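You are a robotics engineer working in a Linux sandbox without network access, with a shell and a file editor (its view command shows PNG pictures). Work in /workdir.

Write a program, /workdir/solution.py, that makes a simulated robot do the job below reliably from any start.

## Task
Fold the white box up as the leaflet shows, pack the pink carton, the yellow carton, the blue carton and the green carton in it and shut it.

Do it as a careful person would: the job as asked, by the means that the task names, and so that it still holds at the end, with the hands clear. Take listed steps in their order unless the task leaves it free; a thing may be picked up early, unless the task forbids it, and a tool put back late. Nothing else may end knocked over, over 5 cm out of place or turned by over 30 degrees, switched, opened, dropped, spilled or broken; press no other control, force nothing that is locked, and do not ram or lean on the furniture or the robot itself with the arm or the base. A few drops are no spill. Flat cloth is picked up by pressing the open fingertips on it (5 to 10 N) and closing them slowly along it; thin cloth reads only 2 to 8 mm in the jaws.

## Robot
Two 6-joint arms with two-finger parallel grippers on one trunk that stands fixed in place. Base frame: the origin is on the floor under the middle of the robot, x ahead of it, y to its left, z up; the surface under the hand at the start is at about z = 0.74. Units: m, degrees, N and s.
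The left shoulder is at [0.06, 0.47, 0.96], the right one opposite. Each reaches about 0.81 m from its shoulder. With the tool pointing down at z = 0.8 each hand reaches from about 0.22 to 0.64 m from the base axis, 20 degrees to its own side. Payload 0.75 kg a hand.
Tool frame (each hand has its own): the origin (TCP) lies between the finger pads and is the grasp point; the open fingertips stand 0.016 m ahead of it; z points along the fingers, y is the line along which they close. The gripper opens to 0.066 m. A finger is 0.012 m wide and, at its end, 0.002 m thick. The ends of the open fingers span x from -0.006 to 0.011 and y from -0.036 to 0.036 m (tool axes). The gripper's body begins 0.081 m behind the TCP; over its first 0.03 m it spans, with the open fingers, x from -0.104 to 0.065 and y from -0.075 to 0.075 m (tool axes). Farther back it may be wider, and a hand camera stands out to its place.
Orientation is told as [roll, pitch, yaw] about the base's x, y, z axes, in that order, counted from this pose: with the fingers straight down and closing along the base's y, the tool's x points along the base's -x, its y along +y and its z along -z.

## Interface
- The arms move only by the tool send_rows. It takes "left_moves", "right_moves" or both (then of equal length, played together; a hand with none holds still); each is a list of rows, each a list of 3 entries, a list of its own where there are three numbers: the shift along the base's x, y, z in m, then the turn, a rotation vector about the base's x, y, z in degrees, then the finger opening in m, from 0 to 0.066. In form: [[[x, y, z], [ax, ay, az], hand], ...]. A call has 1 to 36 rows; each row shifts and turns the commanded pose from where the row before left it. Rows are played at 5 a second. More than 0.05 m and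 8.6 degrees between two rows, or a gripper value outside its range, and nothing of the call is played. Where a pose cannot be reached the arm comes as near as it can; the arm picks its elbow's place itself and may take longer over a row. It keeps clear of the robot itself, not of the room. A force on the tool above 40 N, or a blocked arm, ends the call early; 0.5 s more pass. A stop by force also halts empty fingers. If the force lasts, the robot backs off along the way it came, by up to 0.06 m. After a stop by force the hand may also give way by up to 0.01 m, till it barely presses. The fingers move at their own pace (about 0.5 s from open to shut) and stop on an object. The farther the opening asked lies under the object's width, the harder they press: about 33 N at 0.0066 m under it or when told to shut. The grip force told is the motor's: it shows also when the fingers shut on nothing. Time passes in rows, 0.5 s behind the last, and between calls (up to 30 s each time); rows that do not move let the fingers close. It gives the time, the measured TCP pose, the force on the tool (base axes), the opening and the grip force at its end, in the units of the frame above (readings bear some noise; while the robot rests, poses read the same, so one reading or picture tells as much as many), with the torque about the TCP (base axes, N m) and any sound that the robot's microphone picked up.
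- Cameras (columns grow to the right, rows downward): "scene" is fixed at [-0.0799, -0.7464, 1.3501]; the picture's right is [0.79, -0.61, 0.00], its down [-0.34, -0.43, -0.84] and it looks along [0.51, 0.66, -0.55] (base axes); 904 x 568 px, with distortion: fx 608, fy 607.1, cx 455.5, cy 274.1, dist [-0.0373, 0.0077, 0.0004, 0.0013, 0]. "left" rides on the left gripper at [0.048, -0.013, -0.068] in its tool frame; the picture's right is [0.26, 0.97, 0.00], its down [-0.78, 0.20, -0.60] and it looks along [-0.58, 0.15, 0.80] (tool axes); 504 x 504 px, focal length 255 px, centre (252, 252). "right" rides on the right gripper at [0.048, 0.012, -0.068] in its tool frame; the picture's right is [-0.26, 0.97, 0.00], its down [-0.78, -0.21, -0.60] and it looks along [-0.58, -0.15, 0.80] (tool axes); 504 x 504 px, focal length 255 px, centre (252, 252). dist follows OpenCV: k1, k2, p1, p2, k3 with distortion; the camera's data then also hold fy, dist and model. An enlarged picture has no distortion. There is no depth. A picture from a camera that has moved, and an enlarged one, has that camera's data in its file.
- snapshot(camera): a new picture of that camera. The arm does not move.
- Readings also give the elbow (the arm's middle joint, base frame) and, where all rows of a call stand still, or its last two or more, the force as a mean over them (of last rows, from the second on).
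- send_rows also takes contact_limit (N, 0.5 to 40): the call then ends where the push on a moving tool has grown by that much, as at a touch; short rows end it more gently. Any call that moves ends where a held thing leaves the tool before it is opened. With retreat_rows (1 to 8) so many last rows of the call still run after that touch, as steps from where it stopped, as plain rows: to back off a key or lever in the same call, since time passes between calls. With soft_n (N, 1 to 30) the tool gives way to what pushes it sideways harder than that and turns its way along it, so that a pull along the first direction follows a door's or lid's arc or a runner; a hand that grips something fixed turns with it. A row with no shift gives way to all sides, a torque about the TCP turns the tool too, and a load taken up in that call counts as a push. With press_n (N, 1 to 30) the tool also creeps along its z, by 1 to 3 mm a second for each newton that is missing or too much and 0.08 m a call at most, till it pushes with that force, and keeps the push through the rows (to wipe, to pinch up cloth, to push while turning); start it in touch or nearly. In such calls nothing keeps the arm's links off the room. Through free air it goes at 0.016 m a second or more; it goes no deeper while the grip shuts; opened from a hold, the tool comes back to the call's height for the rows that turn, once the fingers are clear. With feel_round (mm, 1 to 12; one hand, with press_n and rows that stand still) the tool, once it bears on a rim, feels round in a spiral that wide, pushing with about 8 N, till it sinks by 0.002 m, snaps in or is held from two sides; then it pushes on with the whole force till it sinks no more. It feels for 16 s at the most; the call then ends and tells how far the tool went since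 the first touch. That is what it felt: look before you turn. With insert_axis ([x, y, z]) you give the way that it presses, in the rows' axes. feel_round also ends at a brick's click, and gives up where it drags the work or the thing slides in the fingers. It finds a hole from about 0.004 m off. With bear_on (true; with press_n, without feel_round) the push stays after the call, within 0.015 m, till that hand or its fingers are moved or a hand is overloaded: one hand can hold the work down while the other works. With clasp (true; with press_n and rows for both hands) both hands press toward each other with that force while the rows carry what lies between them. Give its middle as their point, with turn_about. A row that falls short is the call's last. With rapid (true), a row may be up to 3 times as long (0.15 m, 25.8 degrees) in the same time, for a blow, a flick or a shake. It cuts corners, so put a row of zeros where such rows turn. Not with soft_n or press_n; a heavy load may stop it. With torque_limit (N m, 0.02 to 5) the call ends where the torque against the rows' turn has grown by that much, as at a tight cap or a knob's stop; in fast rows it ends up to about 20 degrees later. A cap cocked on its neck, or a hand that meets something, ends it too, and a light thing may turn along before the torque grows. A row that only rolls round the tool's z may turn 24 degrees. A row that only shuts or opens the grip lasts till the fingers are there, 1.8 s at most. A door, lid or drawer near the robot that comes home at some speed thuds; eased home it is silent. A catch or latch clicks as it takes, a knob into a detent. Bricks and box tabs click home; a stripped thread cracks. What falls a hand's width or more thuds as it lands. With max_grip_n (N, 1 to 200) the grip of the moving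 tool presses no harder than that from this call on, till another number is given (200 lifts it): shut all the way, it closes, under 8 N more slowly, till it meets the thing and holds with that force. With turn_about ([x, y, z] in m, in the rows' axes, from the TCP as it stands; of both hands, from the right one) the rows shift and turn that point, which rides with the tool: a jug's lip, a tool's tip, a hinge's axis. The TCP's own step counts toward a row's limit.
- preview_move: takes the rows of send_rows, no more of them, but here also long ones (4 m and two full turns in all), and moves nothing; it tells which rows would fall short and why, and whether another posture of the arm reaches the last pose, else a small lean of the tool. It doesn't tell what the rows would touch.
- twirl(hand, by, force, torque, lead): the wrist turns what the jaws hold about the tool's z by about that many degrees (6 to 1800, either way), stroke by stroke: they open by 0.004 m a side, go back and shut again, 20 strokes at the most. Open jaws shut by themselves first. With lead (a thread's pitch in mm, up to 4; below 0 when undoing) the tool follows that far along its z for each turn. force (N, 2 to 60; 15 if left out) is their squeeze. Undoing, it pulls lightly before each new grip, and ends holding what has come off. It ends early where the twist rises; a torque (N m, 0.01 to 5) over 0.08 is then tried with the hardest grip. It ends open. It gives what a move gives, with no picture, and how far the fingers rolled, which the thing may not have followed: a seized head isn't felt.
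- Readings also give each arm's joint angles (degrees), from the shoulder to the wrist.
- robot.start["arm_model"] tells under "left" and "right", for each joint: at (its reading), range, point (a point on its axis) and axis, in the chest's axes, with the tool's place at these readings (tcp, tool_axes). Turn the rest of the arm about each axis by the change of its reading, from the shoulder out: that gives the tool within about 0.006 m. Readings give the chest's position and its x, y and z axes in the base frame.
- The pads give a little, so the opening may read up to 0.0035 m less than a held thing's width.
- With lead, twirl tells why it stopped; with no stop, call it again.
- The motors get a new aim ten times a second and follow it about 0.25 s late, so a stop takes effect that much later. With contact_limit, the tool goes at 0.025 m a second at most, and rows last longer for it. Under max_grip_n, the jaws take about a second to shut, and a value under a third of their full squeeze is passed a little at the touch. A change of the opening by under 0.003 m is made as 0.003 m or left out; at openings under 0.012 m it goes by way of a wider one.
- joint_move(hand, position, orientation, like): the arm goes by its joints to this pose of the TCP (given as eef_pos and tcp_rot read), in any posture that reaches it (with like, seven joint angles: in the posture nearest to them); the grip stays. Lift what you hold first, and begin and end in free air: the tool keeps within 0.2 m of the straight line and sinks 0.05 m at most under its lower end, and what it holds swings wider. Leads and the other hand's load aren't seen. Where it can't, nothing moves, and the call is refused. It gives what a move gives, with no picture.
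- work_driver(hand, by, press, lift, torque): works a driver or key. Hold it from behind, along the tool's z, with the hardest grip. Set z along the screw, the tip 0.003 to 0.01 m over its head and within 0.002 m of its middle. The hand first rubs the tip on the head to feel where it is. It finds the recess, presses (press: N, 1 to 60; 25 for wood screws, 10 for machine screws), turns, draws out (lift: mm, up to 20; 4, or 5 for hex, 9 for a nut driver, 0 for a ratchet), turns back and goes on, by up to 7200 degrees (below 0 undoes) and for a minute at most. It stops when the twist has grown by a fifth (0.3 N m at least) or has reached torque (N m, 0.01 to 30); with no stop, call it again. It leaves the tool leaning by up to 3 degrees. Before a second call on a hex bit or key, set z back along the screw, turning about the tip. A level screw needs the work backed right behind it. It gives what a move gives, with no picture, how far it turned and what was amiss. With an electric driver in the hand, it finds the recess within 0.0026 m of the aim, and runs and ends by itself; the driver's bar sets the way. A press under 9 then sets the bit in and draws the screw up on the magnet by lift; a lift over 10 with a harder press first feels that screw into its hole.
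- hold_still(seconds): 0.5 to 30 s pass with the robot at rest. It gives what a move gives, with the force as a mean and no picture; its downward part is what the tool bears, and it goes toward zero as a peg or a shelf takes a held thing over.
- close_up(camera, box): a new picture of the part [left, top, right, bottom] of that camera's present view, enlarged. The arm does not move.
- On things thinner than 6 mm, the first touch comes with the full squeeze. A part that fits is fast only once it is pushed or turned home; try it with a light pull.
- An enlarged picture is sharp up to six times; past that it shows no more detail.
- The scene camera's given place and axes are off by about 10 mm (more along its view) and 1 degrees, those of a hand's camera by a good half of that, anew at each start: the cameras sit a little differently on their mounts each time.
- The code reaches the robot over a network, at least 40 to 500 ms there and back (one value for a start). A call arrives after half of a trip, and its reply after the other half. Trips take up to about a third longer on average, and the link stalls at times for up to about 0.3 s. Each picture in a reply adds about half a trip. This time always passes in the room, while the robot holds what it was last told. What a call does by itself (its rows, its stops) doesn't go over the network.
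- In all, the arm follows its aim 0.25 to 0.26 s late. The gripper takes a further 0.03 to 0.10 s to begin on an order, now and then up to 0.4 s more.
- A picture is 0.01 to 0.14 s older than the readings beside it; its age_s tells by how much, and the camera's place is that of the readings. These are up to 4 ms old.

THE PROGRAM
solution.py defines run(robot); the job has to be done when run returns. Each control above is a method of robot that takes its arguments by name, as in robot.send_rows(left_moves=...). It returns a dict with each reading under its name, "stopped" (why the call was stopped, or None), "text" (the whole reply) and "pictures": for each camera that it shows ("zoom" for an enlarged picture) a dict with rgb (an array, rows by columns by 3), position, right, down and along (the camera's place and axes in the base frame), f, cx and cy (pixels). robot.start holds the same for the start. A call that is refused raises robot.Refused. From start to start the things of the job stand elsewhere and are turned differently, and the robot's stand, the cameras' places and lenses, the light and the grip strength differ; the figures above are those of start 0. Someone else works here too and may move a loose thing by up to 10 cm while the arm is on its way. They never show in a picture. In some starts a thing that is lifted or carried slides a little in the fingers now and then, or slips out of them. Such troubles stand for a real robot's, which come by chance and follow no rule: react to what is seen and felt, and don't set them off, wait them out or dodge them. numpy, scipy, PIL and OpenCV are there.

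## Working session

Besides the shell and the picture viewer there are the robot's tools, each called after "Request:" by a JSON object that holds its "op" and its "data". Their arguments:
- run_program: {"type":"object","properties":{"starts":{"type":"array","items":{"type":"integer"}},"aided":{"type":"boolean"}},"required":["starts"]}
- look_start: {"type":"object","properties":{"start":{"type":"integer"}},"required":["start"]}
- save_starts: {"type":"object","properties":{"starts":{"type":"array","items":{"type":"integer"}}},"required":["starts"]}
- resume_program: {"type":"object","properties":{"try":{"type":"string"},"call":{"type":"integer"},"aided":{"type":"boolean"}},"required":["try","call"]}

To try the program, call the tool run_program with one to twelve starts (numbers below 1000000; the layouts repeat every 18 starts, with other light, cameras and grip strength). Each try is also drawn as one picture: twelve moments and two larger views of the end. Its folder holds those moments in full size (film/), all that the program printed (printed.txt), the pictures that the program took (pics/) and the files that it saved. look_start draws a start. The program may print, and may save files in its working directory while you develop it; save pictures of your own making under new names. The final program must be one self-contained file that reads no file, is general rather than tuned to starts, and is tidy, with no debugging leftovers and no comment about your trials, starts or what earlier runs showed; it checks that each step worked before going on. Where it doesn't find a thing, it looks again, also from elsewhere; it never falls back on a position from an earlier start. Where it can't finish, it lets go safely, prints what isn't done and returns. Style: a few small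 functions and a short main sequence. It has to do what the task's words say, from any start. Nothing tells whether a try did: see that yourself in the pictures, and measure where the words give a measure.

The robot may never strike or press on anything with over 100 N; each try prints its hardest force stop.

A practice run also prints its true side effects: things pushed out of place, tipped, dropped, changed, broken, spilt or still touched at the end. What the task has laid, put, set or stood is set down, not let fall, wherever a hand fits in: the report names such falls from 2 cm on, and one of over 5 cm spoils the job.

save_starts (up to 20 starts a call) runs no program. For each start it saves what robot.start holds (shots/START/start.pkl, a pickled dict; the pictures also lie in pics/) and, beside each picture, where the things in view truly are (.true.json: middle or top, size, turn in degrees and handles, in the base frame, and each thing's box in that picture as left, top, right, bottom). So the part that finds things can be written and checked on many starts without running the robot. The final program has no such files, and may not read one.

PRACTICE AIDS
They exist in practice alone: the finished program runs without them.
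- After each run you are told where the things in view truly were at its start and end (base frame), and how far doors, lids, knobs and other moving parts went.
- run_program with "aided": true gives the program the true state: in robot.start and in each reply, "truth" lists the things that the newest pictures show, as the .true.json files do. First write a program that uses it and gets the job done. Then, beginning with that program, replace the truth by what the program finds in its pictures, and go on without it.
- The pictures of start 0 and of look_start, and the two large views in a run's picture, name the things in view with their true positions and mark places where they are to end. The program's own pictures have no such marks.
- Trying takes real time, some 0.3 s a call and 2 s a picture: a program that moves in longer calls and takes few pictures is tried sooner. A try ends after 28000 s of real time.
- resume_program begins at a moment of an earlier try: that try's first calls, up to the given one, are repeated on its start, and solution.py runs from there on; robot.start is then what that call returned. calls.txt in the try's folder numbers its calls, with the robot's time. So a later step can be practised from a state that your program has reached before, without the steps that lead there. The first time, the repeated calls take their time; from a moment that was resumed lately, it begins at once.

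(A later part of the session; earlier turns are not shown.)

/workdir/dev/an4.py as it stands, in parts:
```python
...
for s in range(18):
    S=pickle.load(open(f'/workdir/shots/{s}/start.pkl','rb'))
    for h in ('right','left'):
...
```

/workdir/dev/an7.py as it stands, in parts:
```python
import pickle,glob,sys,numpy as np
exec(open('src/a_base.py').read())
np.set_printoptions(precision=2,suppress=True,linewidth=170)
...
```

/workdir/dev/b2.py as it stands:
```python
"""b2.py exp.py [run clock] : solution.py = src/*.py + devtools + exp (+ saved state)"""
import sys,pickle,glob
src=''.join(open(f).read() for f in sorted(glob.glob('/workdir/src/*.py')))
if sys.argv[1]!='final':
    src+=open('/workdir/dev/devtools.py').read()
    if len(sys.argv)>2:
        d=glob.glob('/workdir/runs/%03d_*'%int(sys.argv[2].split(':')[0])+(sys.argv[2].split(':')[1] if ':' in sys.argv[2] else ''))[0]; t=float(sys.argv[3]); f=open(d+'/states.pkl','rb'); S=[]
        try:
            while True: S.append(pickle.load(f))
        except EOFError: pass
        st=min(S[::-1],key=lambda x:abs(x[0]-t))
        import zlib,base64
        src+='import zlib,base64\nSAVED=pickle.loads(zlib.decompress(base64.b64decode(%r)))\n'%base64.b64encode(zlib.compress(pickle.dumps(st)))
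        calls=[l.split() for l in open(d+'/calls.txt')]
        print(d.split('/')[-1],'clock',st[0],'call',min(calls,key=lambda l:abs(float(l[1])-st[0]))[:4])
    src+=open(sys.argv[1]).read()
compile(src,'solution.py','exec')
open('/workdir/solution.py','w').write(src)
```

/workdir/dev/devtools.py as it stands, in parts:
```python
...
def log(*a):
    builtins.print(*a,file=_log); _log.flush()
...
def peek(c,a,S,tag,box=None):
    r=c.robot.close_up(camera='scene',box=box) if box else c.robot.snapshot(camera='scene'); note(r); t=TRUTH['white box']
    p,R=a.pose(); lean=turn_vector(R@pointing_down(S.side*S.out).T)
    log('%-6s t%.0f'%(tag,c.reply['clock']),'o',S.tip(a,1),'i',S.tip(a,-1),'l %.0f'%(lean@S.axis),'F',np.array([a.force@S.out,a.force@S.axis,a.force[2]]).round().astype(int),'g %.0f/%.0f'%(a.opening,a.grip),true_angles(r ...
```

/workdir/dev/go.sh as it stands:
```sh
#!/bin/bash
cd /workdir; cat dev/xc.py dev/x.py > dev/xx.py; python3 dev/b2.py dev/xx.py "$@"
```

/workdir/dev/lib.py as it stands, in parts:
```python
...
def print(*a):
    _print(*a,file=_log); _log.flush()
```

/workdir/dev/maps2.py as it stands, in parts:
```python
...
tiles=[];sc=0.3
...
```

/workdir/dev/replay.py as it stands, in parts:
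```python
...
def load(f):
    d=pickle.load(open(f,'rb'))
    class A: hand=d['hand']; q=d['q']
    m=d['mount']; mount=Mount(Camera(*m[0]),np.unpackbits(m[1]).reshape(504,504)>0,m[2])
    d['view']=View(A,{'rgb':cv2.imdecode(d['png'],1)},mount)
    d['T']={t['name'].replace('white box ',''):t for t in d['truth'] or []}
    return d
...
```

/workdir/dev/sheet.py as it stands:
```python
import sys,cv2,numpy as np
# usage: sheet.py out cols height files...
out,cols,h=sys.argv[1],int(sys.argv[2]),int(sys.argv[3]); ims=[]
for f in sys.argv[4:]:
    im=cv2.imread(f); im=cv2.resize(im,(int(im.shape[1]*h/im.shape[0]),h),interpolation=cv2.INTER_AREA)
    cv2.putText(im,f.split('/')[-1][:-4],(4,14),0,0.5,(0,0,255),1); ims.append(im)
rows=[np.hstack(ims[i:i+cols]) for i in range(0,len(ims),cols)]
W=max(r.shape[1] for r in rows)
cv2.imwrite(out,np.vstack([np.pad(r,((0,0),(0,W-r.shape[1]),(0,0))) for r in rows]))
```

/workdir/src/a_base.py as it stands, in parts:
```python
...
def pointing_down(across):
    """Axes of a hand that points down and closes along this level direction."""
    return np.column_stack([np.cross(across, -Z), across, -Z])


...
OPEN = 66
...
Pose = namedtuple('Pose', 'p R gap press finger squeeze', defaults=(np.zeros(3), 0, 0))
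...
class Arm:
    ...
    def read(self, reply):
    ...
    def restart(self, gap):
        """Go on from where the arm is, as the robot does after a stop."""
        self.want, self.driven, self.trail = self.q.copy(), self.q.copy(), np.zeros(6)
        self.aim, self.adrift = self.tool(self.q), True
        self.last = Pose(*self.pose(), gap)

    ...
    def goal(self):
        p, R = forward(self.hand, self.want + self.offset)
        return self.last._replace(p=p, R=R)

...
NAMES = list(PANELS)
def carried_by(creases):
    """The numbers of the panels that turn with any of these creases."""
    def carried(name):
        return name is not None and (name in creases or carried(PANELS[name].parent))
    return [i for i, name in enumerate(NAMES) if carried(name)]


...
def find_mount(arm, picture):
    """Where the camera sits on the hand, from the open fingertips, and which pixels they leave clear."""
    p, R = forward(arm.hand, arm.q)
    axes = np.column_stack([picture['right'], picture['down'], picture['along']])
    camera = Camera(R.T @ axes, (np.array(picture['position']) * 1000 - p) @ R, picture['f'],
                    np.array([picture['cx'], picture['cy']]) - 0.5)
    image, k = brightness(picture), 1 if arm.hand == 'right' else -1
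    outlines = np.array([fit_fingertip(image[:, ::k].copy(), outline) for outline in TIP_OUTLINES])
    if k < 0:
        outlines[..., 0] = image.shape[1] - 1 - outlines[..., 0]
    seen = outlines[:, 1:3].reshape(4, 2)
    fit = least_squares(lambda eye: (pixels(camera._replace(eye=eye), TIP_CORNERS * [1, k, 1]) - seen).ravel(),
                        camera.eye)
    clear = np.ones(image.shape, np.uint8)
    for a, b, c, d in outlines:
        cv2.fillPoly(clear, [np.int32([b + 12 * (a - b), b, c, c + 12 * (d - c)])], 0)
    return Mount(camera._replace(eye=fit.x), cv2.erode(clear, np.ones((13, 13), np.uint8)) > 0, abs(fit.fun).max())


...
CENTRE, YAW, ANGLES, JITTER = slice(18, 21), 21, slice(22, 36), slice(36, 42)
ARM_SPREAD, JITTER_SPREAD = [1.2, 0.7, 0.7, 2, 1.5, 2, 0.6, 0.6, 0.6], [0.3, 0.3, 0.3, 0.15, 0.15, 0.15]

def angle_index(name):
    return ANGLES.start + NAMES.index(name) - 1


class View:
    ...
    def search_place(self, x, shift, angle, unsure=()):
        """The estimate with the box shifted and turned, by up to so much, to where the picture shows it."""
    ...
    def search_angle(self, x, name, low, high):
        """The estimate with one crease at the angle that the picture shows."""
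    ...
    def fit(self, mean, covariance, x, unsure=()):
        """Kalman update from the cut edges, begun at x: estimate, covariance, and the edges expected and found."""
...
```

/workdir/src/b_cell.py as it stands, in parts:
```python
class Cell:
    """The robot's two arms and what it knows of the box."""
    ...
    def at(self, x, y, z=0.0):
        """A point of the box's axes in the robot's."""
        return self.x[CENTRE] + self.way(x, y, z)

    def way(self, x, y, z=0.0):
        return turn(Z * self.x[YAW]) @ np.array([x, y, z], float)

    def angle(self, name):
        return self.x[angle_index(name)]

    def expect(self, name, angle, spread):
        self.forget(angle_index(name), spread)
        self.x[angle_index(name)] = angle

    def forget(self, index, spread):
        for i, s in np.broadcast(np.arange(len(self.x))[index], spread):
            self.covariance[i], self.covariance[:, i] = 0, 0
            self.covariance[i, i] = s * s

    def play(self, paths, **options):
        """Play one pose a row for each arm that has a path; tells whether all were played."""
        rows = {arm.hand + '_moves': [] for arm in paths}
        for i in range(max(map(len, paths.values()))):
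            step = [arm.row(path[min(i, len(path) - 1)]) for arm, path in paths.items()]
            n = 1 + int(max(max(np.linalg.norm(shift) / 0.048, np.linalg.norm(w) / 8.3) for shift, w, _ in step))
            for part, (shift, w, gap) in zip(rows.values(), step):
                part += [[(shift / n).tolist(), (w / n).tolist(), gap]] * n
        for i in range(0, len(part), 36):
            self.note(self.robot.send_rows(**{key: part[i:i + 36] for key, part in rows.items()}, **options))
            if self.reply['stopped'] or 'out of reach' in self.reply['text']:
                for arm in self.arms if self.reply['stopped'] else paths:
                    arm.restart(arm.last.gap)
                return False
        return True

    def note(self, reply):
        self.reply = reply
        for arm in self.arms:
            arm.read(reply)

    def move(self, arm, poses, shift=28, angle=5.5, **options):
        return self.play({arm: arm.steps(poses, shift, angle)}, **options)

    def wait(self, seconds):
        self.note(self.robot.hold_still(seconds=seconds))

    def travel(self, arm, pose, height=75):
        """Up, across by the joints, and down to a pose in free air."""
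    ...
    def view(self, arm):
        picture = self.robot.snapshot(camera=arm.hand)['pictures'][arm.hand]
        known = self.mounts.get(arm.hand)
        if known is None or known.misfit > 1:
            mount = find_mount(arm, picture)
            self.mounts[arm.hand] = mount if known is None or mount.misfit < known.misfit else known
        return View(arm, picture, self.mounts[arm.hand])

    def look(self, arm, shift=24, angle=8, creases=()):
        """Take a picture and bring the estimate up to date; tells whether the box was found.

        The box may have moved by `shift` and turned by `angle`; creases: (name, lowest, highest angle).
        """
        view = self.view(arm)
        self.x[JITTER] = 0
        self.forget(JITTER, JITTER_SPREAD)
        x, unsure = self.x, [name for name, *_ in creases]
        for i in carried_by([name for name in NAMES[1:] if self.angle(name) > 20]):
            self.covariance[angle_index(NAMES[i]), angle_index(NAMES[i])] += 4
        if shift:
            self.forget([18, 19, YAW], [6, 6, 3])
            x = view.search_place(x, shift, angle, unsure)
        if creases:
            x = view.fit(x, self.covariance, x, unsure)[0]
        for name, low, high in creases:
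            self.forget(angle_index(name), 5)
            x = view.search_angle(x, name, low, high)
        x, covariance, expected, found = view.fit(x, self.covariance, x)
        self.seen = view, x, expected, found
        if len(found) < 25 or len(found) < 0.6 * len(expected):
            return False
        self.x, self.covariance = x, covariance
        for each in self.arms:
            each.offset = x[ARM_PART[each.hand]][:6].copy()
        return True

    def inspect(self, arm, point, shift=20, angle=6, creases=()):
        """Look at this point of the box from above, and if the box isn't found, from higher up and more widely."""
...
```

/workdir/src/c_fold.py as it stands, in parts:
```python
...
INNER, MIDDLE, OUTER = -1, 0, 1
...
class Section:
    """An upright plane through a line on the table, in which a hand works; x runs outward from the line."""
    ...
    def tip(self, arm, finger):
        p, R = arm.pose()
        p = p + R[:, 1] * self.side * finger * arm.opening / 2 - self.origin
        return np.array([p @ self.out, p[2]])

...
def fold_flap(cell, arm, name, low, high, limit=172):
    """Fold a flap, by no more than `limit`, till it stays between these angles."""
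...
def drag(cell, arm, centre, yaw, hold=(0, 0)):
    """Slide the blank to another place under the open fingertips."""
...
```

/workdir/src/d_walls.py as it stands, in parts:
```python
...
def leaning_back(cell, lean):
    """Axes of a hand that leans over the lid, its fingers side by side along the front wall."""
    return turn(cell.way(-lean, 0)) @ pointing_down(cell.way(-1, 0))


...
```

```bash
cd /workdir; python3 dev/lg.py
```

```text
057_start15
look1 r t650 ok 129/187 [289 -100 738 181] e [-2.8 0.7] 1 fw=90/90 iw=125/124 lbe=69/68 lfe=90/? ls=88/90 rbe=74/72 rfe=90/? rs=90/90 wt=45/48
g4 t656 o [6.4 7.4] i [-7.6 7.2] l -1 F [-2 0 0] g 14/5 bw=-1 iw=123 wt=50 [293 -101 743] -179.0
right [-4.2 60.5] [-1.8 -1.7 12.5] 20.843082734203776
g4 t658 o [6.1 7.4] i [-7.2 7.3] l -1 F [-2 -1 0] g 13/3 wt=51 [293 -101 742] -179.0
right [-5.7 60.] [-0.2 -0.7 13.5] 28.637315635449163
g8 t660 o [5.8 7.6] i [-4.7 7.4] l -1 F [3 2 -3] g 10/6 iw=122 wt=56 [293 -101 742] -179.0
right [-5.9 59.6] [-0.2 -2.7 16.4] 34.27008934123872
g12 t663 o [5.4 8.6] i [-3.2 8.4] l -1 F [6 4 -2] g 9/11 iw=119 wt=61 [292 -101 742] -179.0
right [-6.2 59.4] [0.1 -0.3 22.2] 36.77344855056266
g18 t665 o [4.6 8.1] i [-4. 7.9] l -1 F [1 1 -3] g 9/16 [292 -101 742] -180.0
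right [-6.3 59.3] [-0.5 -0.9 20.6] 39.185181037352294
g28 t667 o [4.4 8.] i [-3.8 7.8] l -1 F [1 1 -3] g 8/28 [292 -101 742] -180.0
right [-6.3 59.3] [-0.5 0.5 22.5] 41.322432432405385
g28 t670 o [4.4 7.9] i [-3.8 7.7] l -1 F [0 1 -3] g 8/28 [292 -101 742] -180.0
right [-6.4 59.3] [0.1 -1.2 21.] 44.15314114431896
home t670 o [4.4 7.9] i [-3.8 7.7] l -1 F [0 1 -3] g 8/28 lfe=90 [292 -101 742] -180.0
open t671 o [15.3 7.6] i [-15.1 7.1] l -1 F [-2 -1 -1] g 30/1 iw=97 ls=88 rs=88 wt=70 [292 -101 742] -180.0
rup t672 o [15.3 7.7] i [-15.1 7.2] l -1 F [-3 -1 -1] g 30/1 fw=88 iw=101 rfe=90 wt=56 [293 -93 742] -179.0
up t675 o [13.4 109.1] i [-25.2 109.9] l 1 F [-1 -1 -2] g 39/1 bw=1 fw=87 iw=98 l=1 wt=46 [311 -91 813] 179.0
```

```bash
cd /workdir
cat > dev/x.py <<'E'
def run(robot):
    c=Cell(robot); a=c.right; l=c.left; B=[330,190,600,360]
    S=Section(c,l,(-52,-81.5),(0,-1),1); SR=Section(c,a,(0,-81.5),(0,-1))
    c.move(a,[a.goal()._replace(p=a.goal().p+c.way(0,1.5),press=-Z*50)]*2); peek(c,l,S,'p',B); log('   right',SR.tip(a,MIDDLE),a.force)
    for grip in (3,5,7,9,12,18,28):
        c.move(l,[l.goal()._replace(gap=0)],max_grip_n=grip); c.wait(0.5)
        peek(c,l,S,'g%d'%grip); log('   right',SR.tip(a,MIDDLE),a.force)
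    peek(c,l,S,'home',B)
    c.move(l,[l.goal()._replace(gap=20)]*3); peek(c,l,S,'open')
    c.move(a,[a.goal()._replace(p=a.goal().p+Z*40,press=np.zeros(3))]); peek(c,l,S,'rup',B)
E
dev/go.sh 57 671
```

```text
057_start15 clock 671.1 call ['408', '671.1', 's', 'send_rows']
```

Request:
{"op": "resume_program", "data": {"try": "057_start15", "call": 408, "aided": true}}

```text
start 15: the program ran to its end; ended at 694 s after 29 calls; force stops 0; side effects: none; picture: runs/058_start15/film.png
truly, at the start (base frame, m): white box middle [0.394, -0.181, 0.741], turned -177.0 degrees; pink carton middle [0.581, 0.222, 0.76], turned 115.0 degrees; white box inside top [0.394, -0.183, 0.743], turned -177.0 degrees; yellow carton middle [0.499, 0.244, 0.76], turned 105.0 degrees; blue carton middle [0.454, 0.173, 0.76], turned 108.0 degrees; green carton middle [0.372, 0.195, 0.76], turned 118.0 degrees; order board middle [0.486, 0.212, 0.744], turned 111.0 degrees; white box inner wall middle [0.385, -0.014, 0.741], turned to -0.0 degrees (shut 90.0, open 0.0); white box right front ear middle [0.266, -0.08, 0.741], turned to -0.0 degrees (shut 90.0, open 0.0); white box wall top middle [0.387, -0.043, 0.741], turned to -0.0 degrees (shut 90.0, open 0.0); white box front wall middle [0.388, -0.073, 0.741], turned to -0.0 degrees (shut 90.0, open 0.0); white box right side middle [0.271, -0.187, 0.741], turned to 0.0 degrees (shut 90.0, open 0.0); white box right back ear middle [0.277, -0.294, 0.741], turned to 0.0 degrees (shut 90.0, open 0.0); white box left front ear middle [0.511, -0.067, 0.741], turned to -0.0 degrees (shut 90.0, open 0.0); white box back wall middle [0.399, -0.289, 0.741], turned to -0.0 degrees (shut 90.0, open 0.0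); white box left side middle [0.517, -0.175, 0.741], turned to 0.0 degrees (shut 90.0, open 0.0)
truly, at the end (base frame, m): white box middle [0.292, -0.106, 0.742], turned -179.0 degrees; pink carton middle [0.581, 0.222, 0.76], turned 115.0 degrees; white box inside top [0.292, -0.108, 0.743], turned -179.0 degrees; yellow carton middle [0.499, 0.244, 0.76], turned 105.0 degrees; blue carton middle [0.454, 0.173, 0.76], turned 108.0 degrees; green carton middle [0.372, 0.195, 0.76], turned 118.0 degrees; white box left front ear middle [0.357, -0.026, 0.769], turned to 89.6 degrees (shut 90.0, open 0.0); white box front wall middle [0.29, -0.024, 0.768], turned to 89.5 degrees (shut 90.0, open 0.0); white box inner wall middle [0.29, -0.031, 0.769], turned to 97.0 degrees (shut 90.0, open 0.0); white box wall top middle [0.29, -0.028, 0.795], turned to 82.1 degrees (shut 90.0, open 0.0); white box right front ear middle [0.222, -0.029, 0.769], turned to 89.6 degrees (shut 90.0, open 0.0); white box left side middle [0.389, -0.104, 0.768], turned to 88.9 degrees (shut 90.0, open 0.0); white box right side middle [0.195, -0.108, 0.768], turned to 88.9 degrees (shut 90.0, open 0.0); white box left back ear middle [0.363, -0.194, 0.769], turned to 68.5 degrees (shut 90.0, open 0.0); white box right back ear middle [0.224, -0.195, 0.769], turned to 71.6 degrees (shut 90.0, open 0.0); white box back wall middle [0.294, -0.214, 0.741], turned to -0.0 degrees (shut 90.0, open 0.0)
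truly, parts that move: white box inner wall turns from 90 (shut) to 0 (open) degrees: -0 at the start, -0 to 127.4 on the way, 97 at the end; white box right front ear turns from 90 (shut) to 0 (open) degrees: -0 at the start, -0 to 89.8 on the way, 89.6 at the end; white box wall top turns from 90 (shut) to 0 (open) degrees: -0 at the start, -0 to 82.6 on the way, 82.1 at the end; white box front wall turns from 90 (shut) to 0 (open) degrees: -0 at the start, -0 to 90 on the way, 89.5 at the end; white box right side turns from 90 (shut) to 0 (open) degrees: 0 at the start, 0 to 89.8 on the way, 88.9 at the end; white box right back ear turns from 90 (shut) to 0 (open) degrees: 0 at the start, 0 to 71.7 on the way, 71.6 at the end; white box left front ear turns from 90 (shut) to 0 (open) degrees: -0 at the start, -0 to 89.6 on the way, 89.6 at the end; white box back wall turns from 90 (shut) to 0 (open) degrees: -0 at the start, -1.3 to 0.1 on the way, -0 at the end
```

```bash
cd /workdir; python3 dev/lg.py; d=$(ls -d runs/* | tail -1); python3 dev/sheet.py pics/s.png 3 380 $(ls $d/pics/*zoom.png)
```

```text
058_start15
p t673 o [14.1 7.4] i [-15.9 6.9] l -1 F [-2 0 0] g 30/0 fw=90 iw=90 lbe=68 ls=89 rbe=72 rfe=90 rs=89 wt=78 [292 -101 742] -180.0
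right [-6.7 57.7] [-0.6 0.5 25.8]
g3 t676 o [7.5 7.9] i [-12.4 7.7] l -1 F [-3 -1 0] g 20/3 [294 -99 742] -178.0
right [-6.2 57.6] [0.7 1.9 26.6]
g5 t678 o [7.6 7.9] i [-12.3 7.7] l -1 F [-3 -1 0] g 20/3 wt=79 [294 -99 742] -178.0
right [-6.2 57.6] [-0.2 0.7 26.1]
g7 t681 o [7.2 7.9] i [-11.9 7.7] l -1 F [-3 0 0] g 19/8 [294 -99 742] -178.0
right [-6.1 57.6] [-0.2 1.6 26.5]
g9 t683 o [7.3 7.9] i [-11.8 7.7] l -1 F [-2 -1 0] g 19/7 [294 -99 742] -178.0
right [-6.2 57.6] [-0.1 2. 25.2]
g12 t686 o [7.2 7.9] i [-11.5 7.7] l -1 F [-2 0 0] g 19/10 [294 -99 742] -178.0
right [-6.2 57.4] [0.3 1.4 25.5]
g18 t688 o [7.1 7.9] i [-11.2 7.7] l -1 F [-2 -1 0] g 18/15 iw=91 [294 -99 742] -178.0
right [-6.1 57.5] [-0.1 1.7 27.]
g28 t691 o [5.4 7.5] i [-5.9 7.3] l -1 F [2 1 0] g 11/16 iw=109 wt=71 [293 -101 742] -179.0
right [-6.2 58.4] [-0.5 -2.5 29.5]
home t691 o [5.4 7.5] i [-5.9 7.3] l -1 F [2 1 0] g 11/16 lfe=90 [293 -101 742] -179.0
SOUND ['click, click']
open t692 o [9. 10.2] i [-11.2 9.9] l -1 F [2 1 -1] g 20/0 iw=97 wt=83 [293 -101 742] -179.0
rup t694 o [9. 10.3] i [-11.2 10.] l -1 F [1 1 1] g 20/0 [292 -106 742] -179.0
```

View /workdir/pics/s.png

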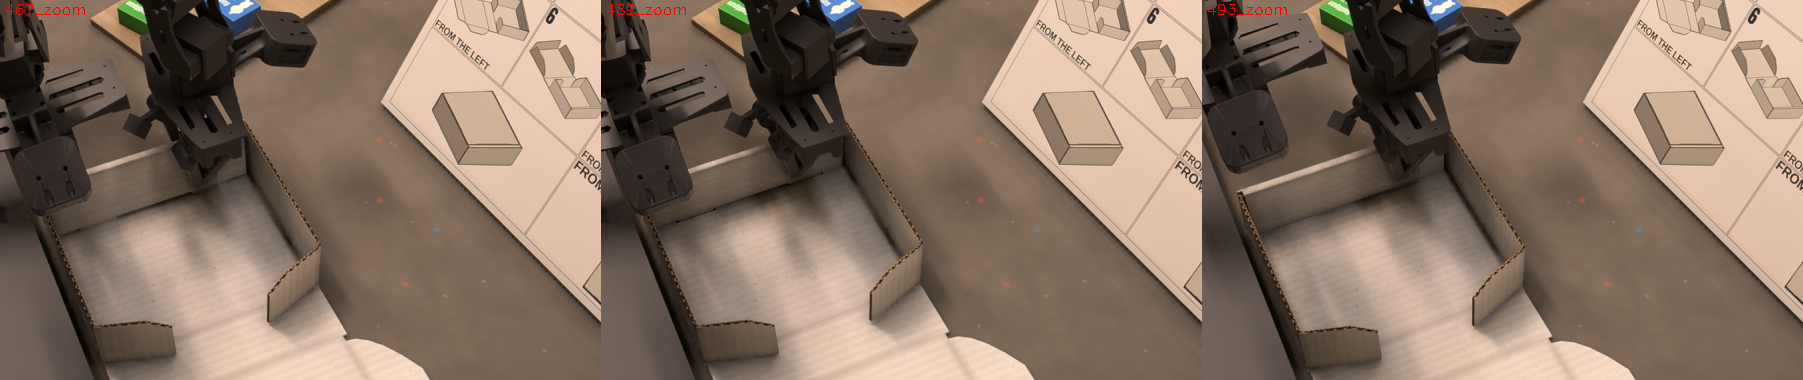

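```bash
cd /workdir
cat dev/maps2.py; python3 - <<'E'
import json,glob
for s in range(18):
    T={}
    for f in glob.glob(f'/workdir/shots/{s}/pics/*.true.json'):
        d=json.load(open(f)); d=d if isinstance(d,list) else d.get('things',d)
        for t in d: T[t['name']]=t
    if s==0: print([ (k,{a:b for a,b in v.items() if a!='box'}) for k,v in T.items() if k in('order board','box leaflet','pink carton')], [k for k in T if 'white' not in k])
    print(s,*[(k.split()[0][:3]+k.split()[-1][:3],[round(x*1000) for x in T[k].get('centre',T[k].get('middle',[0,0]))[:2]],T[k].get('yaw')) for k in T if 'white box ' not in k and 'carton' not in k])
E
```

```text
import json,glob,numpy as np,cv2
HALF=[(0,-193.5),(35,-193.5),(35,-196.5),(71,-196.5),(71,-193.5),(90,-193.5),(93,-141.5),(96.5,-135),(96.5,-80),(98.5,-80),(98.5,-137),(138,-137),(148,-117),(149.5,-78),(149.5,78),(148,117),(138,137),(92,139),(137,190),(137,264),(92,281),(85.5,287.5),(74,331.5),(0,331.5)]
O=np.array(HALF+[(-x,y) for x,y in HALF[::-1]],float)
def R(a): a=np.radians(a); return np.array([[np.cos(a),-np.sin(a)],[np.sin(a),np.cos(a)]])
tiles=[];sc=0.3
px=lambda P:np.int32(np.stack([(450-np.array(P)[...,1])*sc,(850-np.array(P)[...,0])*sc],-1))
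for s in range(18):
    T={}
    for f in glob.glob(f'shots/{s}/pics/*.true.json'):
        for t in json.load(open(f))['things']: T[t['name']]=t
    im=np.full((255,370,3),90,np.uint8)
    def rect(t,col):
        w,h=np.array(t['size'][:2])*500; P=np.array([(-w,-h),(w,-h),(w,h),(-w,h)])@R(t['yaw']).T+np.array(t['centre'][:2])*1e3
        cv2.polylines(im,[px(P)],True,col,1); return P
    b=T['white box']; P=O@R(b['yaw']).T+np.array(b['centre'][:2])*1e3; cv2.fillPoly(im,[px(P)],(220,220,220))
    cv2.polylines(im,[px(np.array([(-96,-81),(96,-81),(96,81),(-96,81)])@R(b['yaw']).T+np.array(b['centre'][:2])*1e3)],True,(0,0,0),1)
    for n,t in T.items():
        if 'carton' in n and 'goal' not in n: rect(t,(255,0,255))
        elif n=='order board': rect(t,(0,200,255))
        elif n=='box leaflet': rect(t,(0,255,0))
        elif 'white box' not in n and 'goal' not in n and 'size' in t: rect(t,(255,128,0)); print(s,n,t['centre'],t['size'])
    cv2.line(im,tuple(px((175,450)).tolist()),tuple(px((175,-790)).tolist()),(0,0,255),1)
    for y in (470,-470): cv2.circle(im,tuple(px((60,y)).tolist()),int(590*sc),(255,255,0),1)
    cv2.putText(im,str(s),(4,18),0,0.7,(0,255,0),2); tiles.append(im)
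tiles+=[tiles[0]*0]*2
cv2.imwrite('pics/s.png',np.vstack([np.hstack(tiles[i:i+4]) for i in range(0,20,4)]))
[('pink carton', {'name': 'pink carton', 'centre': [0.404, 0.241, 0.76], 'size': [0.056, 0.038, 0.022], 'yaw': -72.0, 'tilt': 0, 'foot_top_z': [0.749, 0.771]}), ('order board', {'name': 'order board', 'centre': [0.499, 0.24, 0.744], 'size': [0.16, 0.3, 0.009], 'yaw': -76.0, 'tilt': 0, 'foot_top_z': [0.74, 0.749]})] ['pink carton', 'yellow carton', 'blue carton', 'green carton', 'order board']
0 ('whibox', [432, -200], 156.0) ('ordboa', [499, 240], -76.0)
1 ('whibox', [271, -130], 179.0) ('ordboa', [417, 230], 136.0)
2 ('whibox', [368, -145], -179.0) ('ordboa', [414, 189], 91.0)
3 ('whibox', [408, -158], 172.0) ('ordboa', [462, 233], 45.0)
4 ('whibox', [386, -185], 176.0) ('ordboa', [437, 197], 132.0)
5 ('whibox', [459, -268], 19.0)
6 ('whibox', [382, -172], 167.0) ('ordboa', [404, 210], 5.0)
7 ('whibox', [288, -178], -165.0) ('ordboa', [377, 225], -45.0) ('boxlea', [582, -233], -90.0)
8 ('whibox', [401, -199], 172.0) ('ordboa', [439, 175], 127.0)
9 ('whibox', [271, -126], 163.0) ('ordboa', [423, 284], 114.0)
10 ('whibox', [310, -148], -167.0) ('ordboa', [490, 186], 64.0) ('boxlea', [609, -245], -83.0)
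11 ('whibox', [324, -144], -169.0) ('ordboa', [399, 171], -88.0) ('boxlea', [616, -176], -84.0)
12 ('whibox', [391, -272], -170.0)
13 ('whibox', [339, -235], -179.0) ('ordboa', [533, 176], 25.0)
14 ('whibox', [281, -232], 174.0) ('ordboa', [320, 178], 2.0) ('boxlea', [595, -210], -93.0)
15 ('whibox', [394, -181], -177.0) ('ordboa', [486, 212], 111.0)
16 ('whibox', [451, -238], 158.0) ('ordboa', [490, 187], 109.0)
17 ('whibox', [420, -116], 164.0)
```

```bash
cd /workdir; cat > dev/maps3.py <<'E'
import pickle,numpy as np,cv2,json,glob
exec(open('dev/maps2.py').read().split('tiles=[]')[0])
sc=0.33; W,H=int(1050*sc),int(720*sc); tiles=[]
px=lambda P:np.int32(np.stack([(420-np.array(P)[...,1])*sc,(850-np.array(P)[...,0])*sc],-1))
for s in range(18):
    p=pickle.load(open(f'shots/{s}/start.pkl','rb'))['pictures']['scene']
    v,u=np.mgrid[:H,:W]; P=np.stack([850-v/sc,420-u/sc,np.full(u.shape,740.)],-1)/1e3-p['position']
    d=P@np.column_stack([p['right'],p['down'],p['along']]); xy=d[...,:2]/d[...,2:]; r2=(xy**2).sum(-1,keepdims=True); k=p.get('dist',[0,0])
    uv=xy*(1+k[0]*r2+k[1]*r2**2)*p['f']+[p['cx'],p['cy']]
    im=cv2.remap(p['rgb'][...,::-1].copy(),np.float32(uv[...,0]),np.float32(uv[...,1]),1)
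    for x in (200,300,400,500,600): cv2.line(im,tuple(px((x,420)).tolist()),tuple(px((x,-630)).tolist()),(0,255,255) if x==500 else (120,120,0),1)
    for y in (100,0,-200,-400): cv2.line(im,tuple(px((130,y)).tolist()),tuple(px((850,y)).tolist()),(0,255,255) if y==0 else (120,120,0),1)
    cv2.putText(im,str(s),(4,18),0,0.7,(0,255,0),2); tiles.append(im)
tiles+=[tiles[0]*0]*2
cv2.imwrite('pics/s.png',np.vstack([np.hstack(tiles[i:i+5]) for i in range(0,20,5)]))
E
python3 dev/maps3.py
```

```text
(no output)
```

View /workdir/pics/s.png

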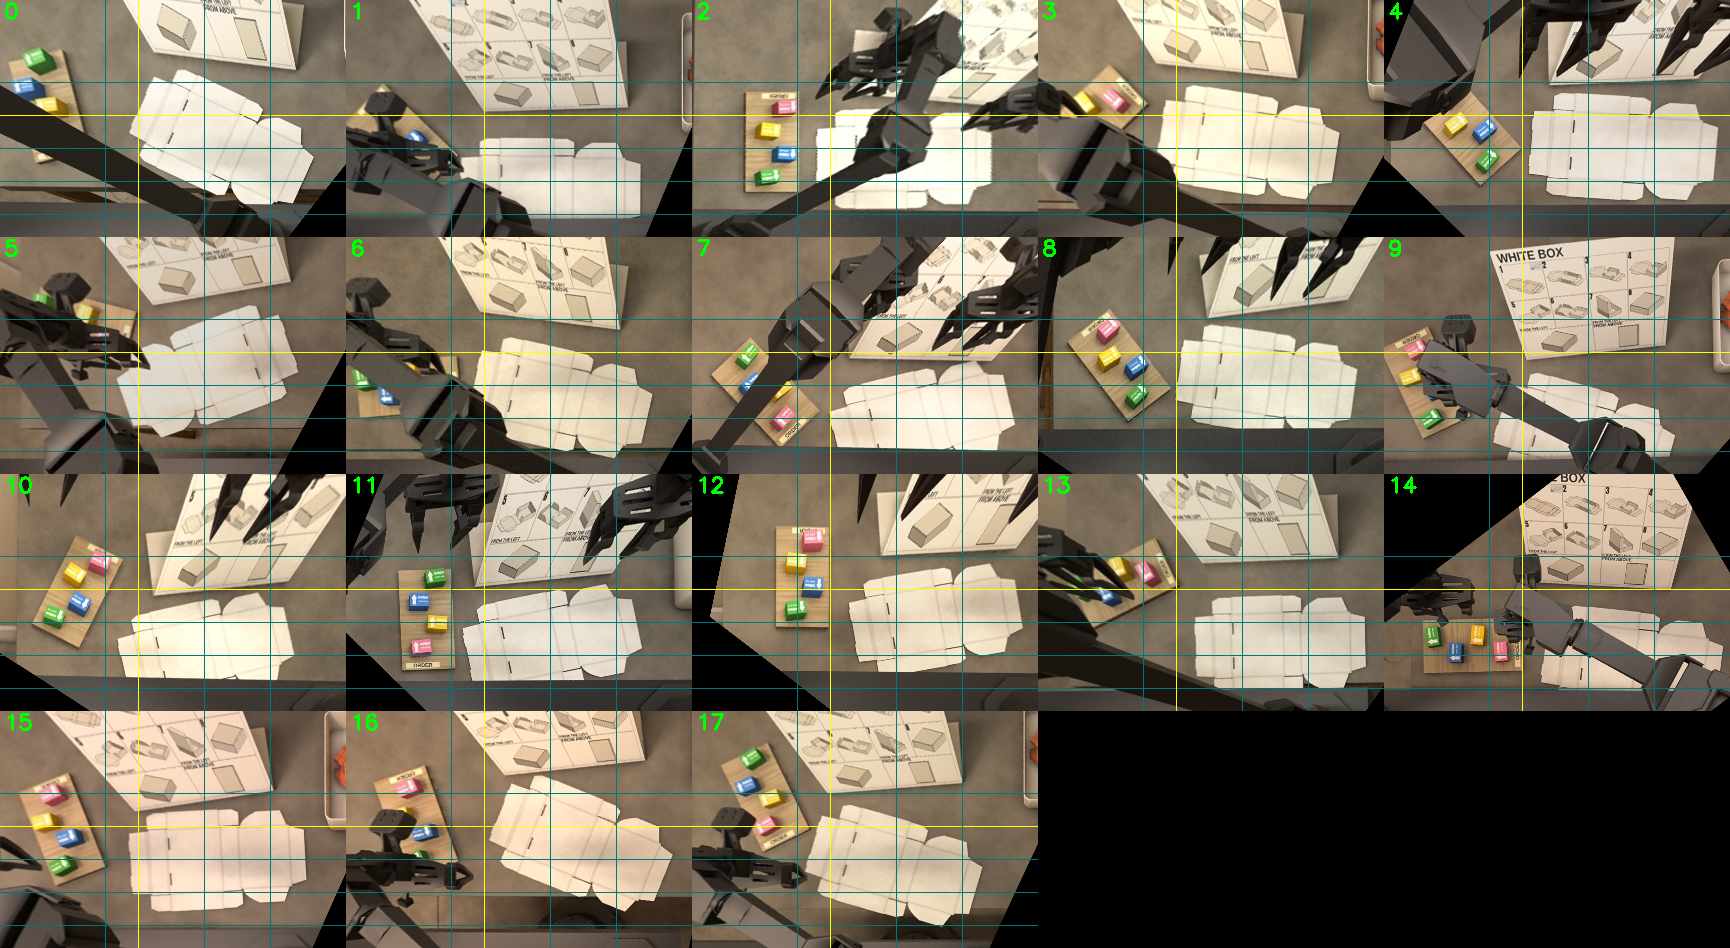

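```bash
cd /workdir
python3 - <<'E'
s=open('src/b_cell.py').read()
old=s[s.index("            if self.reply['stopped'] or"):s.index("    def note(")]
s=s.replace(old,"""            if self.reply['stopped'] or 'out of reach' in self.reply['text']:
                self.recover(paths)
                return False
        return True

    def recover(self, moved):
        \"\"\"A stop lets go of what both arms were told; a hand that was holding the work down takes that up again.\"\"\"
        stopped = self.reply['stopped']
        holding = [(arm, arm.goal()) for arm in self.arms if arm not in moved and arm.last.press.any()]
        for arm in self.arms if stopped else moved:
            arm.restart(arm.last.gap)
        for arm, pose in holding if stopped and 'force' not in stopped else ():
            self.move(arm, [pose])

""")
old=s[s.index("    def look("):s.index("        self.seen =")]
s=s.replace(old,'''    def look(self, arm, shift=24, angle=8, creases=(), moved=True):
        """Take a picture and bring the estimate up to date; tells whether the box was found.

        The box is sought within `shift` and `angle` of its place; creases: (name, lowest, highest angle).
        """
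        view = self.view(arm)
        self.x[JITTER] = 0
        self.forget(JITTER, JITTER_SPREAD)
        x, mean, unsure = self.x, self.x.copy(), [name for name, *_ in creases]
        for i in carried_by([name for name in NAMES[1:] if self.angle(name) > 20]):
            self.covariance[angle_index(NAMES[i]), angle_index(NAMES[i])] += 4
        if shift:
            self.covariance[PLACE, PLACE] += np.square([shift, shift, angle]) / 4 * moved
            x = view.search_place(x, shift, angle, unsure)
        if creases:
            x = view.fit(mean, self.covariance, x, unsure)[0]
        for name, low, high in creases:
            self.forget(angle_index(name), 5)
            x = view.search_angle(x, name, low, high)
            mean[angle_index(name)] = x[angle_index(name)]
        x, covariance, expected, found = view.fit(mean, self.covariance, x)
''')
open('src/b_cell.py','w').write(s)
s=open('src/a_base.py').read()
s=s.replace("ARM_SPREAD, JITTER_SPREAD =","PLACE = [18, 19, YAW]\nARM_SPREAD, JITTER_SPREAD =")
open('src/a_base.py','w').write(s)
E
cat > dev/x.py <<'E'
def run(robot):
    c=Cell(robot); a=c.right; l=c.left; B=[330,190,600,360]
    S=Section(c,l,(-52,-81.5),(0,-1),1); SR=Section(c,a,(0,-81.5),(0,-1))
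    c.move(l,[S.pose(MIDDLE,-1,110,0,24)],max_grip_n=200)
    c.travel(l,Pose(np.array([330,230,950.]),pointing_down(Y),OPEN))
    for n,v in (('wall top',83),('inner wall',97),('front wall',90)): c.expect(n,v,1)
    c.inspect(a,(0,0))
    R=leaning_back(c,6)
    c.travel(a,Pose(c.at(30,-77,70),R,0)); c.move(a,[Pose(c.at(30,-77,60),R,0)],shift=5)
    for p in (15,28,38,46):
        c.move(a,[Pose(c.at(30,-76,56),R,0,-Z*p)]*2); peek(c,a,SR,'p%d'%p)
        if a.force[2]>28: break
    c.move(a,[Pose(c.at(30,-76,90),R,0)]); peek(c,a,SR,'up')
    fold_flap(c,a,'left lid wing',96,104)
    fold_flap(c,a,'lid flap',97,105)
    drag(c,a,(360,-90),180,(0,30))
    fold_flap(c,a,'right lid wing',96,104)
    drag(c,a,(310,-50),180,(0,30))
E
dev/go.sh 58 694
```

```text
058_start15 clock 693.7 call ['436', '693.7', 's', 'send_rows']
```

Request:
{"op": "resume_program", "data": {"try": "058_start15", "call": 436, "aided": true}}

```text
start 15: the program crashed; ended at 948 s after 159 calls; force stops 2, the hardest at 46 N; side effects: none; picture: runs/059_start15/film.png
truly, at the start (base frame, m): white box middle [0.394, -0.181, 0.741], turned -177.0 degrees; pink carton middle [0.581, 0.222, 0.76], turned 115.0 degrees; white box inside top [0.394, -0.183, 0.743], turned -177.0 degrees; yellow carton middle [0.499, 0.244, 0.76], turned 105.0 degrees; blue carton middle [0.454, 0.173, 0.76], turned 108.0 degrees; green carton middle [0.372, 0.195, 0.76], turned 118.0 degrees; order board middle [0.486, 0.212, 0.744], turned 111.0 degrees; white box inner wall middle [0.385, -0.014, 0.741], turned to -0.0 degrees (shut 90.0, open 0.0); white box right front ear middle [0.266, -0.08, 0.741], turned to -0.0 degrees (shut 90.0, open 0.0); white box wall top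 middle [0.387, -0.043, 0.741], turned to -0.0 degrees (shut 90.0, open 0.0); white box front wall middle [0.388, -0.073, 0.741], turned to -0.0 degrees (shut 90.0, open 0.0); white box right side middle [0.271, -0.187, 0.741], turned to 0.0 degrees (shut 90.0, open 0.0); white box right back ear middle [0.277, -0.294, 0.741], turned to 0.0 degrees (shut 90.0, open 0.0); white box left front ear middle [0.511, -0.067, 0.741], turned to -0.0 degrees (shut 90.0, open 0.0); white box back wall middle [0.399, -0.289, 0.741], turned to -0.0 degrees (shut 90.0, open 0.0); white box left side middle [0.517, -0.175, 0.741], turned to 0.0 degrees (shut 90.0, open 0.0)
truly, at the end (base frame, m): white box middle [0.287, -0.118, 0.742], turned -179.0 degrees; pink carton middle [0.581, 0.222, 0.76], turned 115.0 degrees; white box inside top [0.287, -0.12, 0.743], turned -179.0 degrees; yellow carton middle [0.499, 0.244, 0.76], turned 105.0 degrees; blue carton middle [0.454, 0.173, 0.76], turned 108.0 degrees; green carton middle [0.372, 0.195, 0.76], turned 118.0 degrees; white box left lid wing middle [0.4, -0.33, 0.755], turned to 40.6 degrees (shut 90.0, open 0.0); white box lid middle [0.293, -0.329, 0.741], turned to 0.0 degrees (shut 90.0, open 0.0); white box lid flap middle [0.295, -0.428, 0.742], turned to 0.2 degrees (shut 90.0, open 0.0); white box left back ear middle [0.359, -0.205, 0.768], turned to 68.5 degrees (shut 90.0, open 0.0); white box back wall middle [0.29, -0.226, 0.742], turned to -0.0 degrees (shut 90.0, open 0.0); white box right lid wing middle [0.18, -0.335, 0.742], turned to 0.2 degrees (shut 90.0, open 0.0); white box right back ear middle [0.22, -0.207, 0.768], turned to 71.5 degrees (shut 90.0, open 0.0); order board middle [0.486, 0.212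, 0.744], turned 111.0 degrees; white box left side middle [0.384, -0.115, 0.768], turned to 89.2 degrees (shut 90.0, open 0.0); white box wall top middle [0.285, -0.039, 0.795], turned to 88.2 degrees (shut 90.0, open 0.0)
truly, parts that move: white box inner wall turns from 90 (shut) to 0 (open) degrees: -0 at the start, -0 to 109.2 on the way, 90.9 at the end; white box right front ear turns from 90 (shut) to 0 (open) degrees: -0 at the start, -0 to -0 on the way, -0 at the end; white box wall top turns from 90 (shut) to 0 (open) degrees: -0 at the start, -0 to 89 on the way, 88.2 at the end; white box front wall turns from 90 (shut) to 0 (open) degrees: -0 at the start, -0 to 90.5 on the way, 89.5 at the end; white box right side turns from 90 (shut) to 0 (open) degrees: 0 at the start, 0 to 89.2 on the way, 89.2 at the end; white box right back ear turns from 90 (shut) to 0 (open) degrees: 0 at the start, 0 to 71.7 on the way, 71.5 at the end; white box left front ear turns from 90 (shut) to 0 (open) degrees: -0 at the start, -0 to -0 on the way, -0 at the end; white box back wall turns from 90 (shut) to 0 (open) degrees: -0 at the start, -0.1 to -0 on the way, -0 at the end
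Traceback (most recent call last):
  File "solution.py", line 1034, in run
    fold_flap(c,a,'left lid wing',96,104)
    ~~~~~~~~~^^^^^^^^^^^^^^^^^^^^^^^^^^^^
  File "solution.py", line 788, in fold_flap
    raise Failed(f'the {name} does not stay folded')
<run_path>.Failed: the left lid wing does not stay folded
```

```bash
cd /workdir; python3 dev/lg.py - 'press'
```

```text
059_start15
look1 r t701 ok 147/164 [288 -104 738 181] e [-2.6 0.9] 1 fw=90/90 iw=97/97 lbe=71/68 lfe=90/? ls=87/89 rbe=74/72 rfe=90/? rs=88/89 wt=83/82
p15 t705 o [-8.6 57.4] i [-8.6 57.4] l -4 F [-1 2 15] g 0/22 [291 -105 742] -179.0
p28 t706 o [-8.7 57.4] i [-8.7 57.4] l -5 F [0 1 21] g 0/22 [291 -105 742] -179.0
p38 t708 o [-9.4 56.9] i [-9.4 56.9] l -5 F [2 0 26] g 0/22 iw=96 wt=84 [291 -105 742] -179.0
p46 t709 o [-9.8 56.4] i [-9.8 56.4] l -5 F [2 1 27] g 0/22 fw=90 iw=91 wt=89 [291 -105 742] -179.0
up t710 o [-8. 89.9] i [-8. 89.9] l -5 F [0 0 -2] g 0/22 fw=90 [289 -112 742] -179.0
look2 r t720 FAIL 46/90 [287 -104 739 181] e [-1.6 7.7] 1 
sw153/20 t733 o [-10.7 8.6] i [-15.1 4.2] l -44.4 F [3 1 9] g 6.2/0 0.2
sw149/30 t734 o [-10.1 9.4] i [-15.5 3.8] l -45.5 F [8 1 17] g 7.8/0 0.2
look3 r t743 ok 151/194 [286 -112 738 182] e [-2.5 0.9] 0 llw=4/0
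look4 r t746 ok 85/108 [286 -112 738 182] e [-2.7 1.] 0 
STOP t757 stopped in row 3 (right hand): the force on the tool passed its limit at 46 []
look5 r t765 ok 165/198 [286 -111 738 182] e [-2.4 1.1] 0 
look6 r t768 ok 78/96 [286 -111 738 182] e [-2.6 1.3] 0 
sw169/32 t786 o [-13.9 5.8] i [-15.5 4.2] l -44.9 F [7 1 14] g 2.3/0 0.1
look7 r t795 ok 167/201 [287 -111 738 182] e [-2. 1.2] -0 
look8 r t798 ok 76/101 [286 -111 738 182] e [-2.1 1.3] -0 
sw173/31 t811 o [-13.1 4.7] i [-14.2 3.6] l -44.6 F [5 2 14] g 1.6/0 0.2
look9 r t819 ok 165/204 [286 -113 738 182] e [-2.2 0.7] 1 
look10 r t822 ok 88/111 [286 -113 738 182] e [-2.5 0.8] 1 
sw150/33 t836 o [-11. 9.5] i [-16.8 3.7] l -44.7 F [5 2 15] g 8.2/0 0.1
sw179/39 t837 o [-16.7 3.4] i [-16.7 3.4] l -44.8 F [3 2 20] g 0.0/0 0.1
look11 r t846 ok 163/202 [284 -115 738 182] e [-2. 0.4] 0 
look12 r t849 ok 89/107 [283 -115 738 182] e [-2.1 0.6] 0 lbe=68/68
sw176/27 t863 o [-15. 4.] i [-15. 4.] l -45.2 F [4 2 15] g 0.0/0 0.2
look13 r t872 ok 168/207 [287 -115 738 182] e [-2.5 0.5] 1 
look14 r t875 ok 83/101 [287 -115 738 182] e [-2.5 0.6] 1 
STOP t886 stopped in row 5 (right hand): the force on the tool passed its limit at 44 []
look15 r t893 ok 159/197 [288 -115 738 182] e [-2.3 1.3] 1 
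look16 r t896 ok 93/116 [288 -115 738 182] e [-2.3 1.4] 1 
sw173/42 t910 o [-14.7 4.9] i [-15.6 4.1] l -44.5 F [6 2 14] g 1.2/0 16.2
look17 r t919 ok 163/200 [288 -117 738 182] e [-1.7 1.3] 1 llw=10/12
look18 r t922 ok 81/102 [287 -117 738 182] e [-2.4 1.3] 1 
sw81/36 t938 o [14.6 36.5] i [-17.4 4.1] l -45.3 F [8 0 17] g 45.6/2 73.2
sw82/40 t939 o [14.3 36.7] i [-17.1 4.1] l -46.0 F [9 0 22] g 45.2/7 73.8
look19 r t947 ok 168/208 [285 -117 738 181] e [-1.7 0.6] 1 llw=40/41
  File "solution.py", line 788, in fold_flap
    raise Failed(f'the {name} does not stay folded')
<run_path>.Failed: the left lid wing does not stay folded
```

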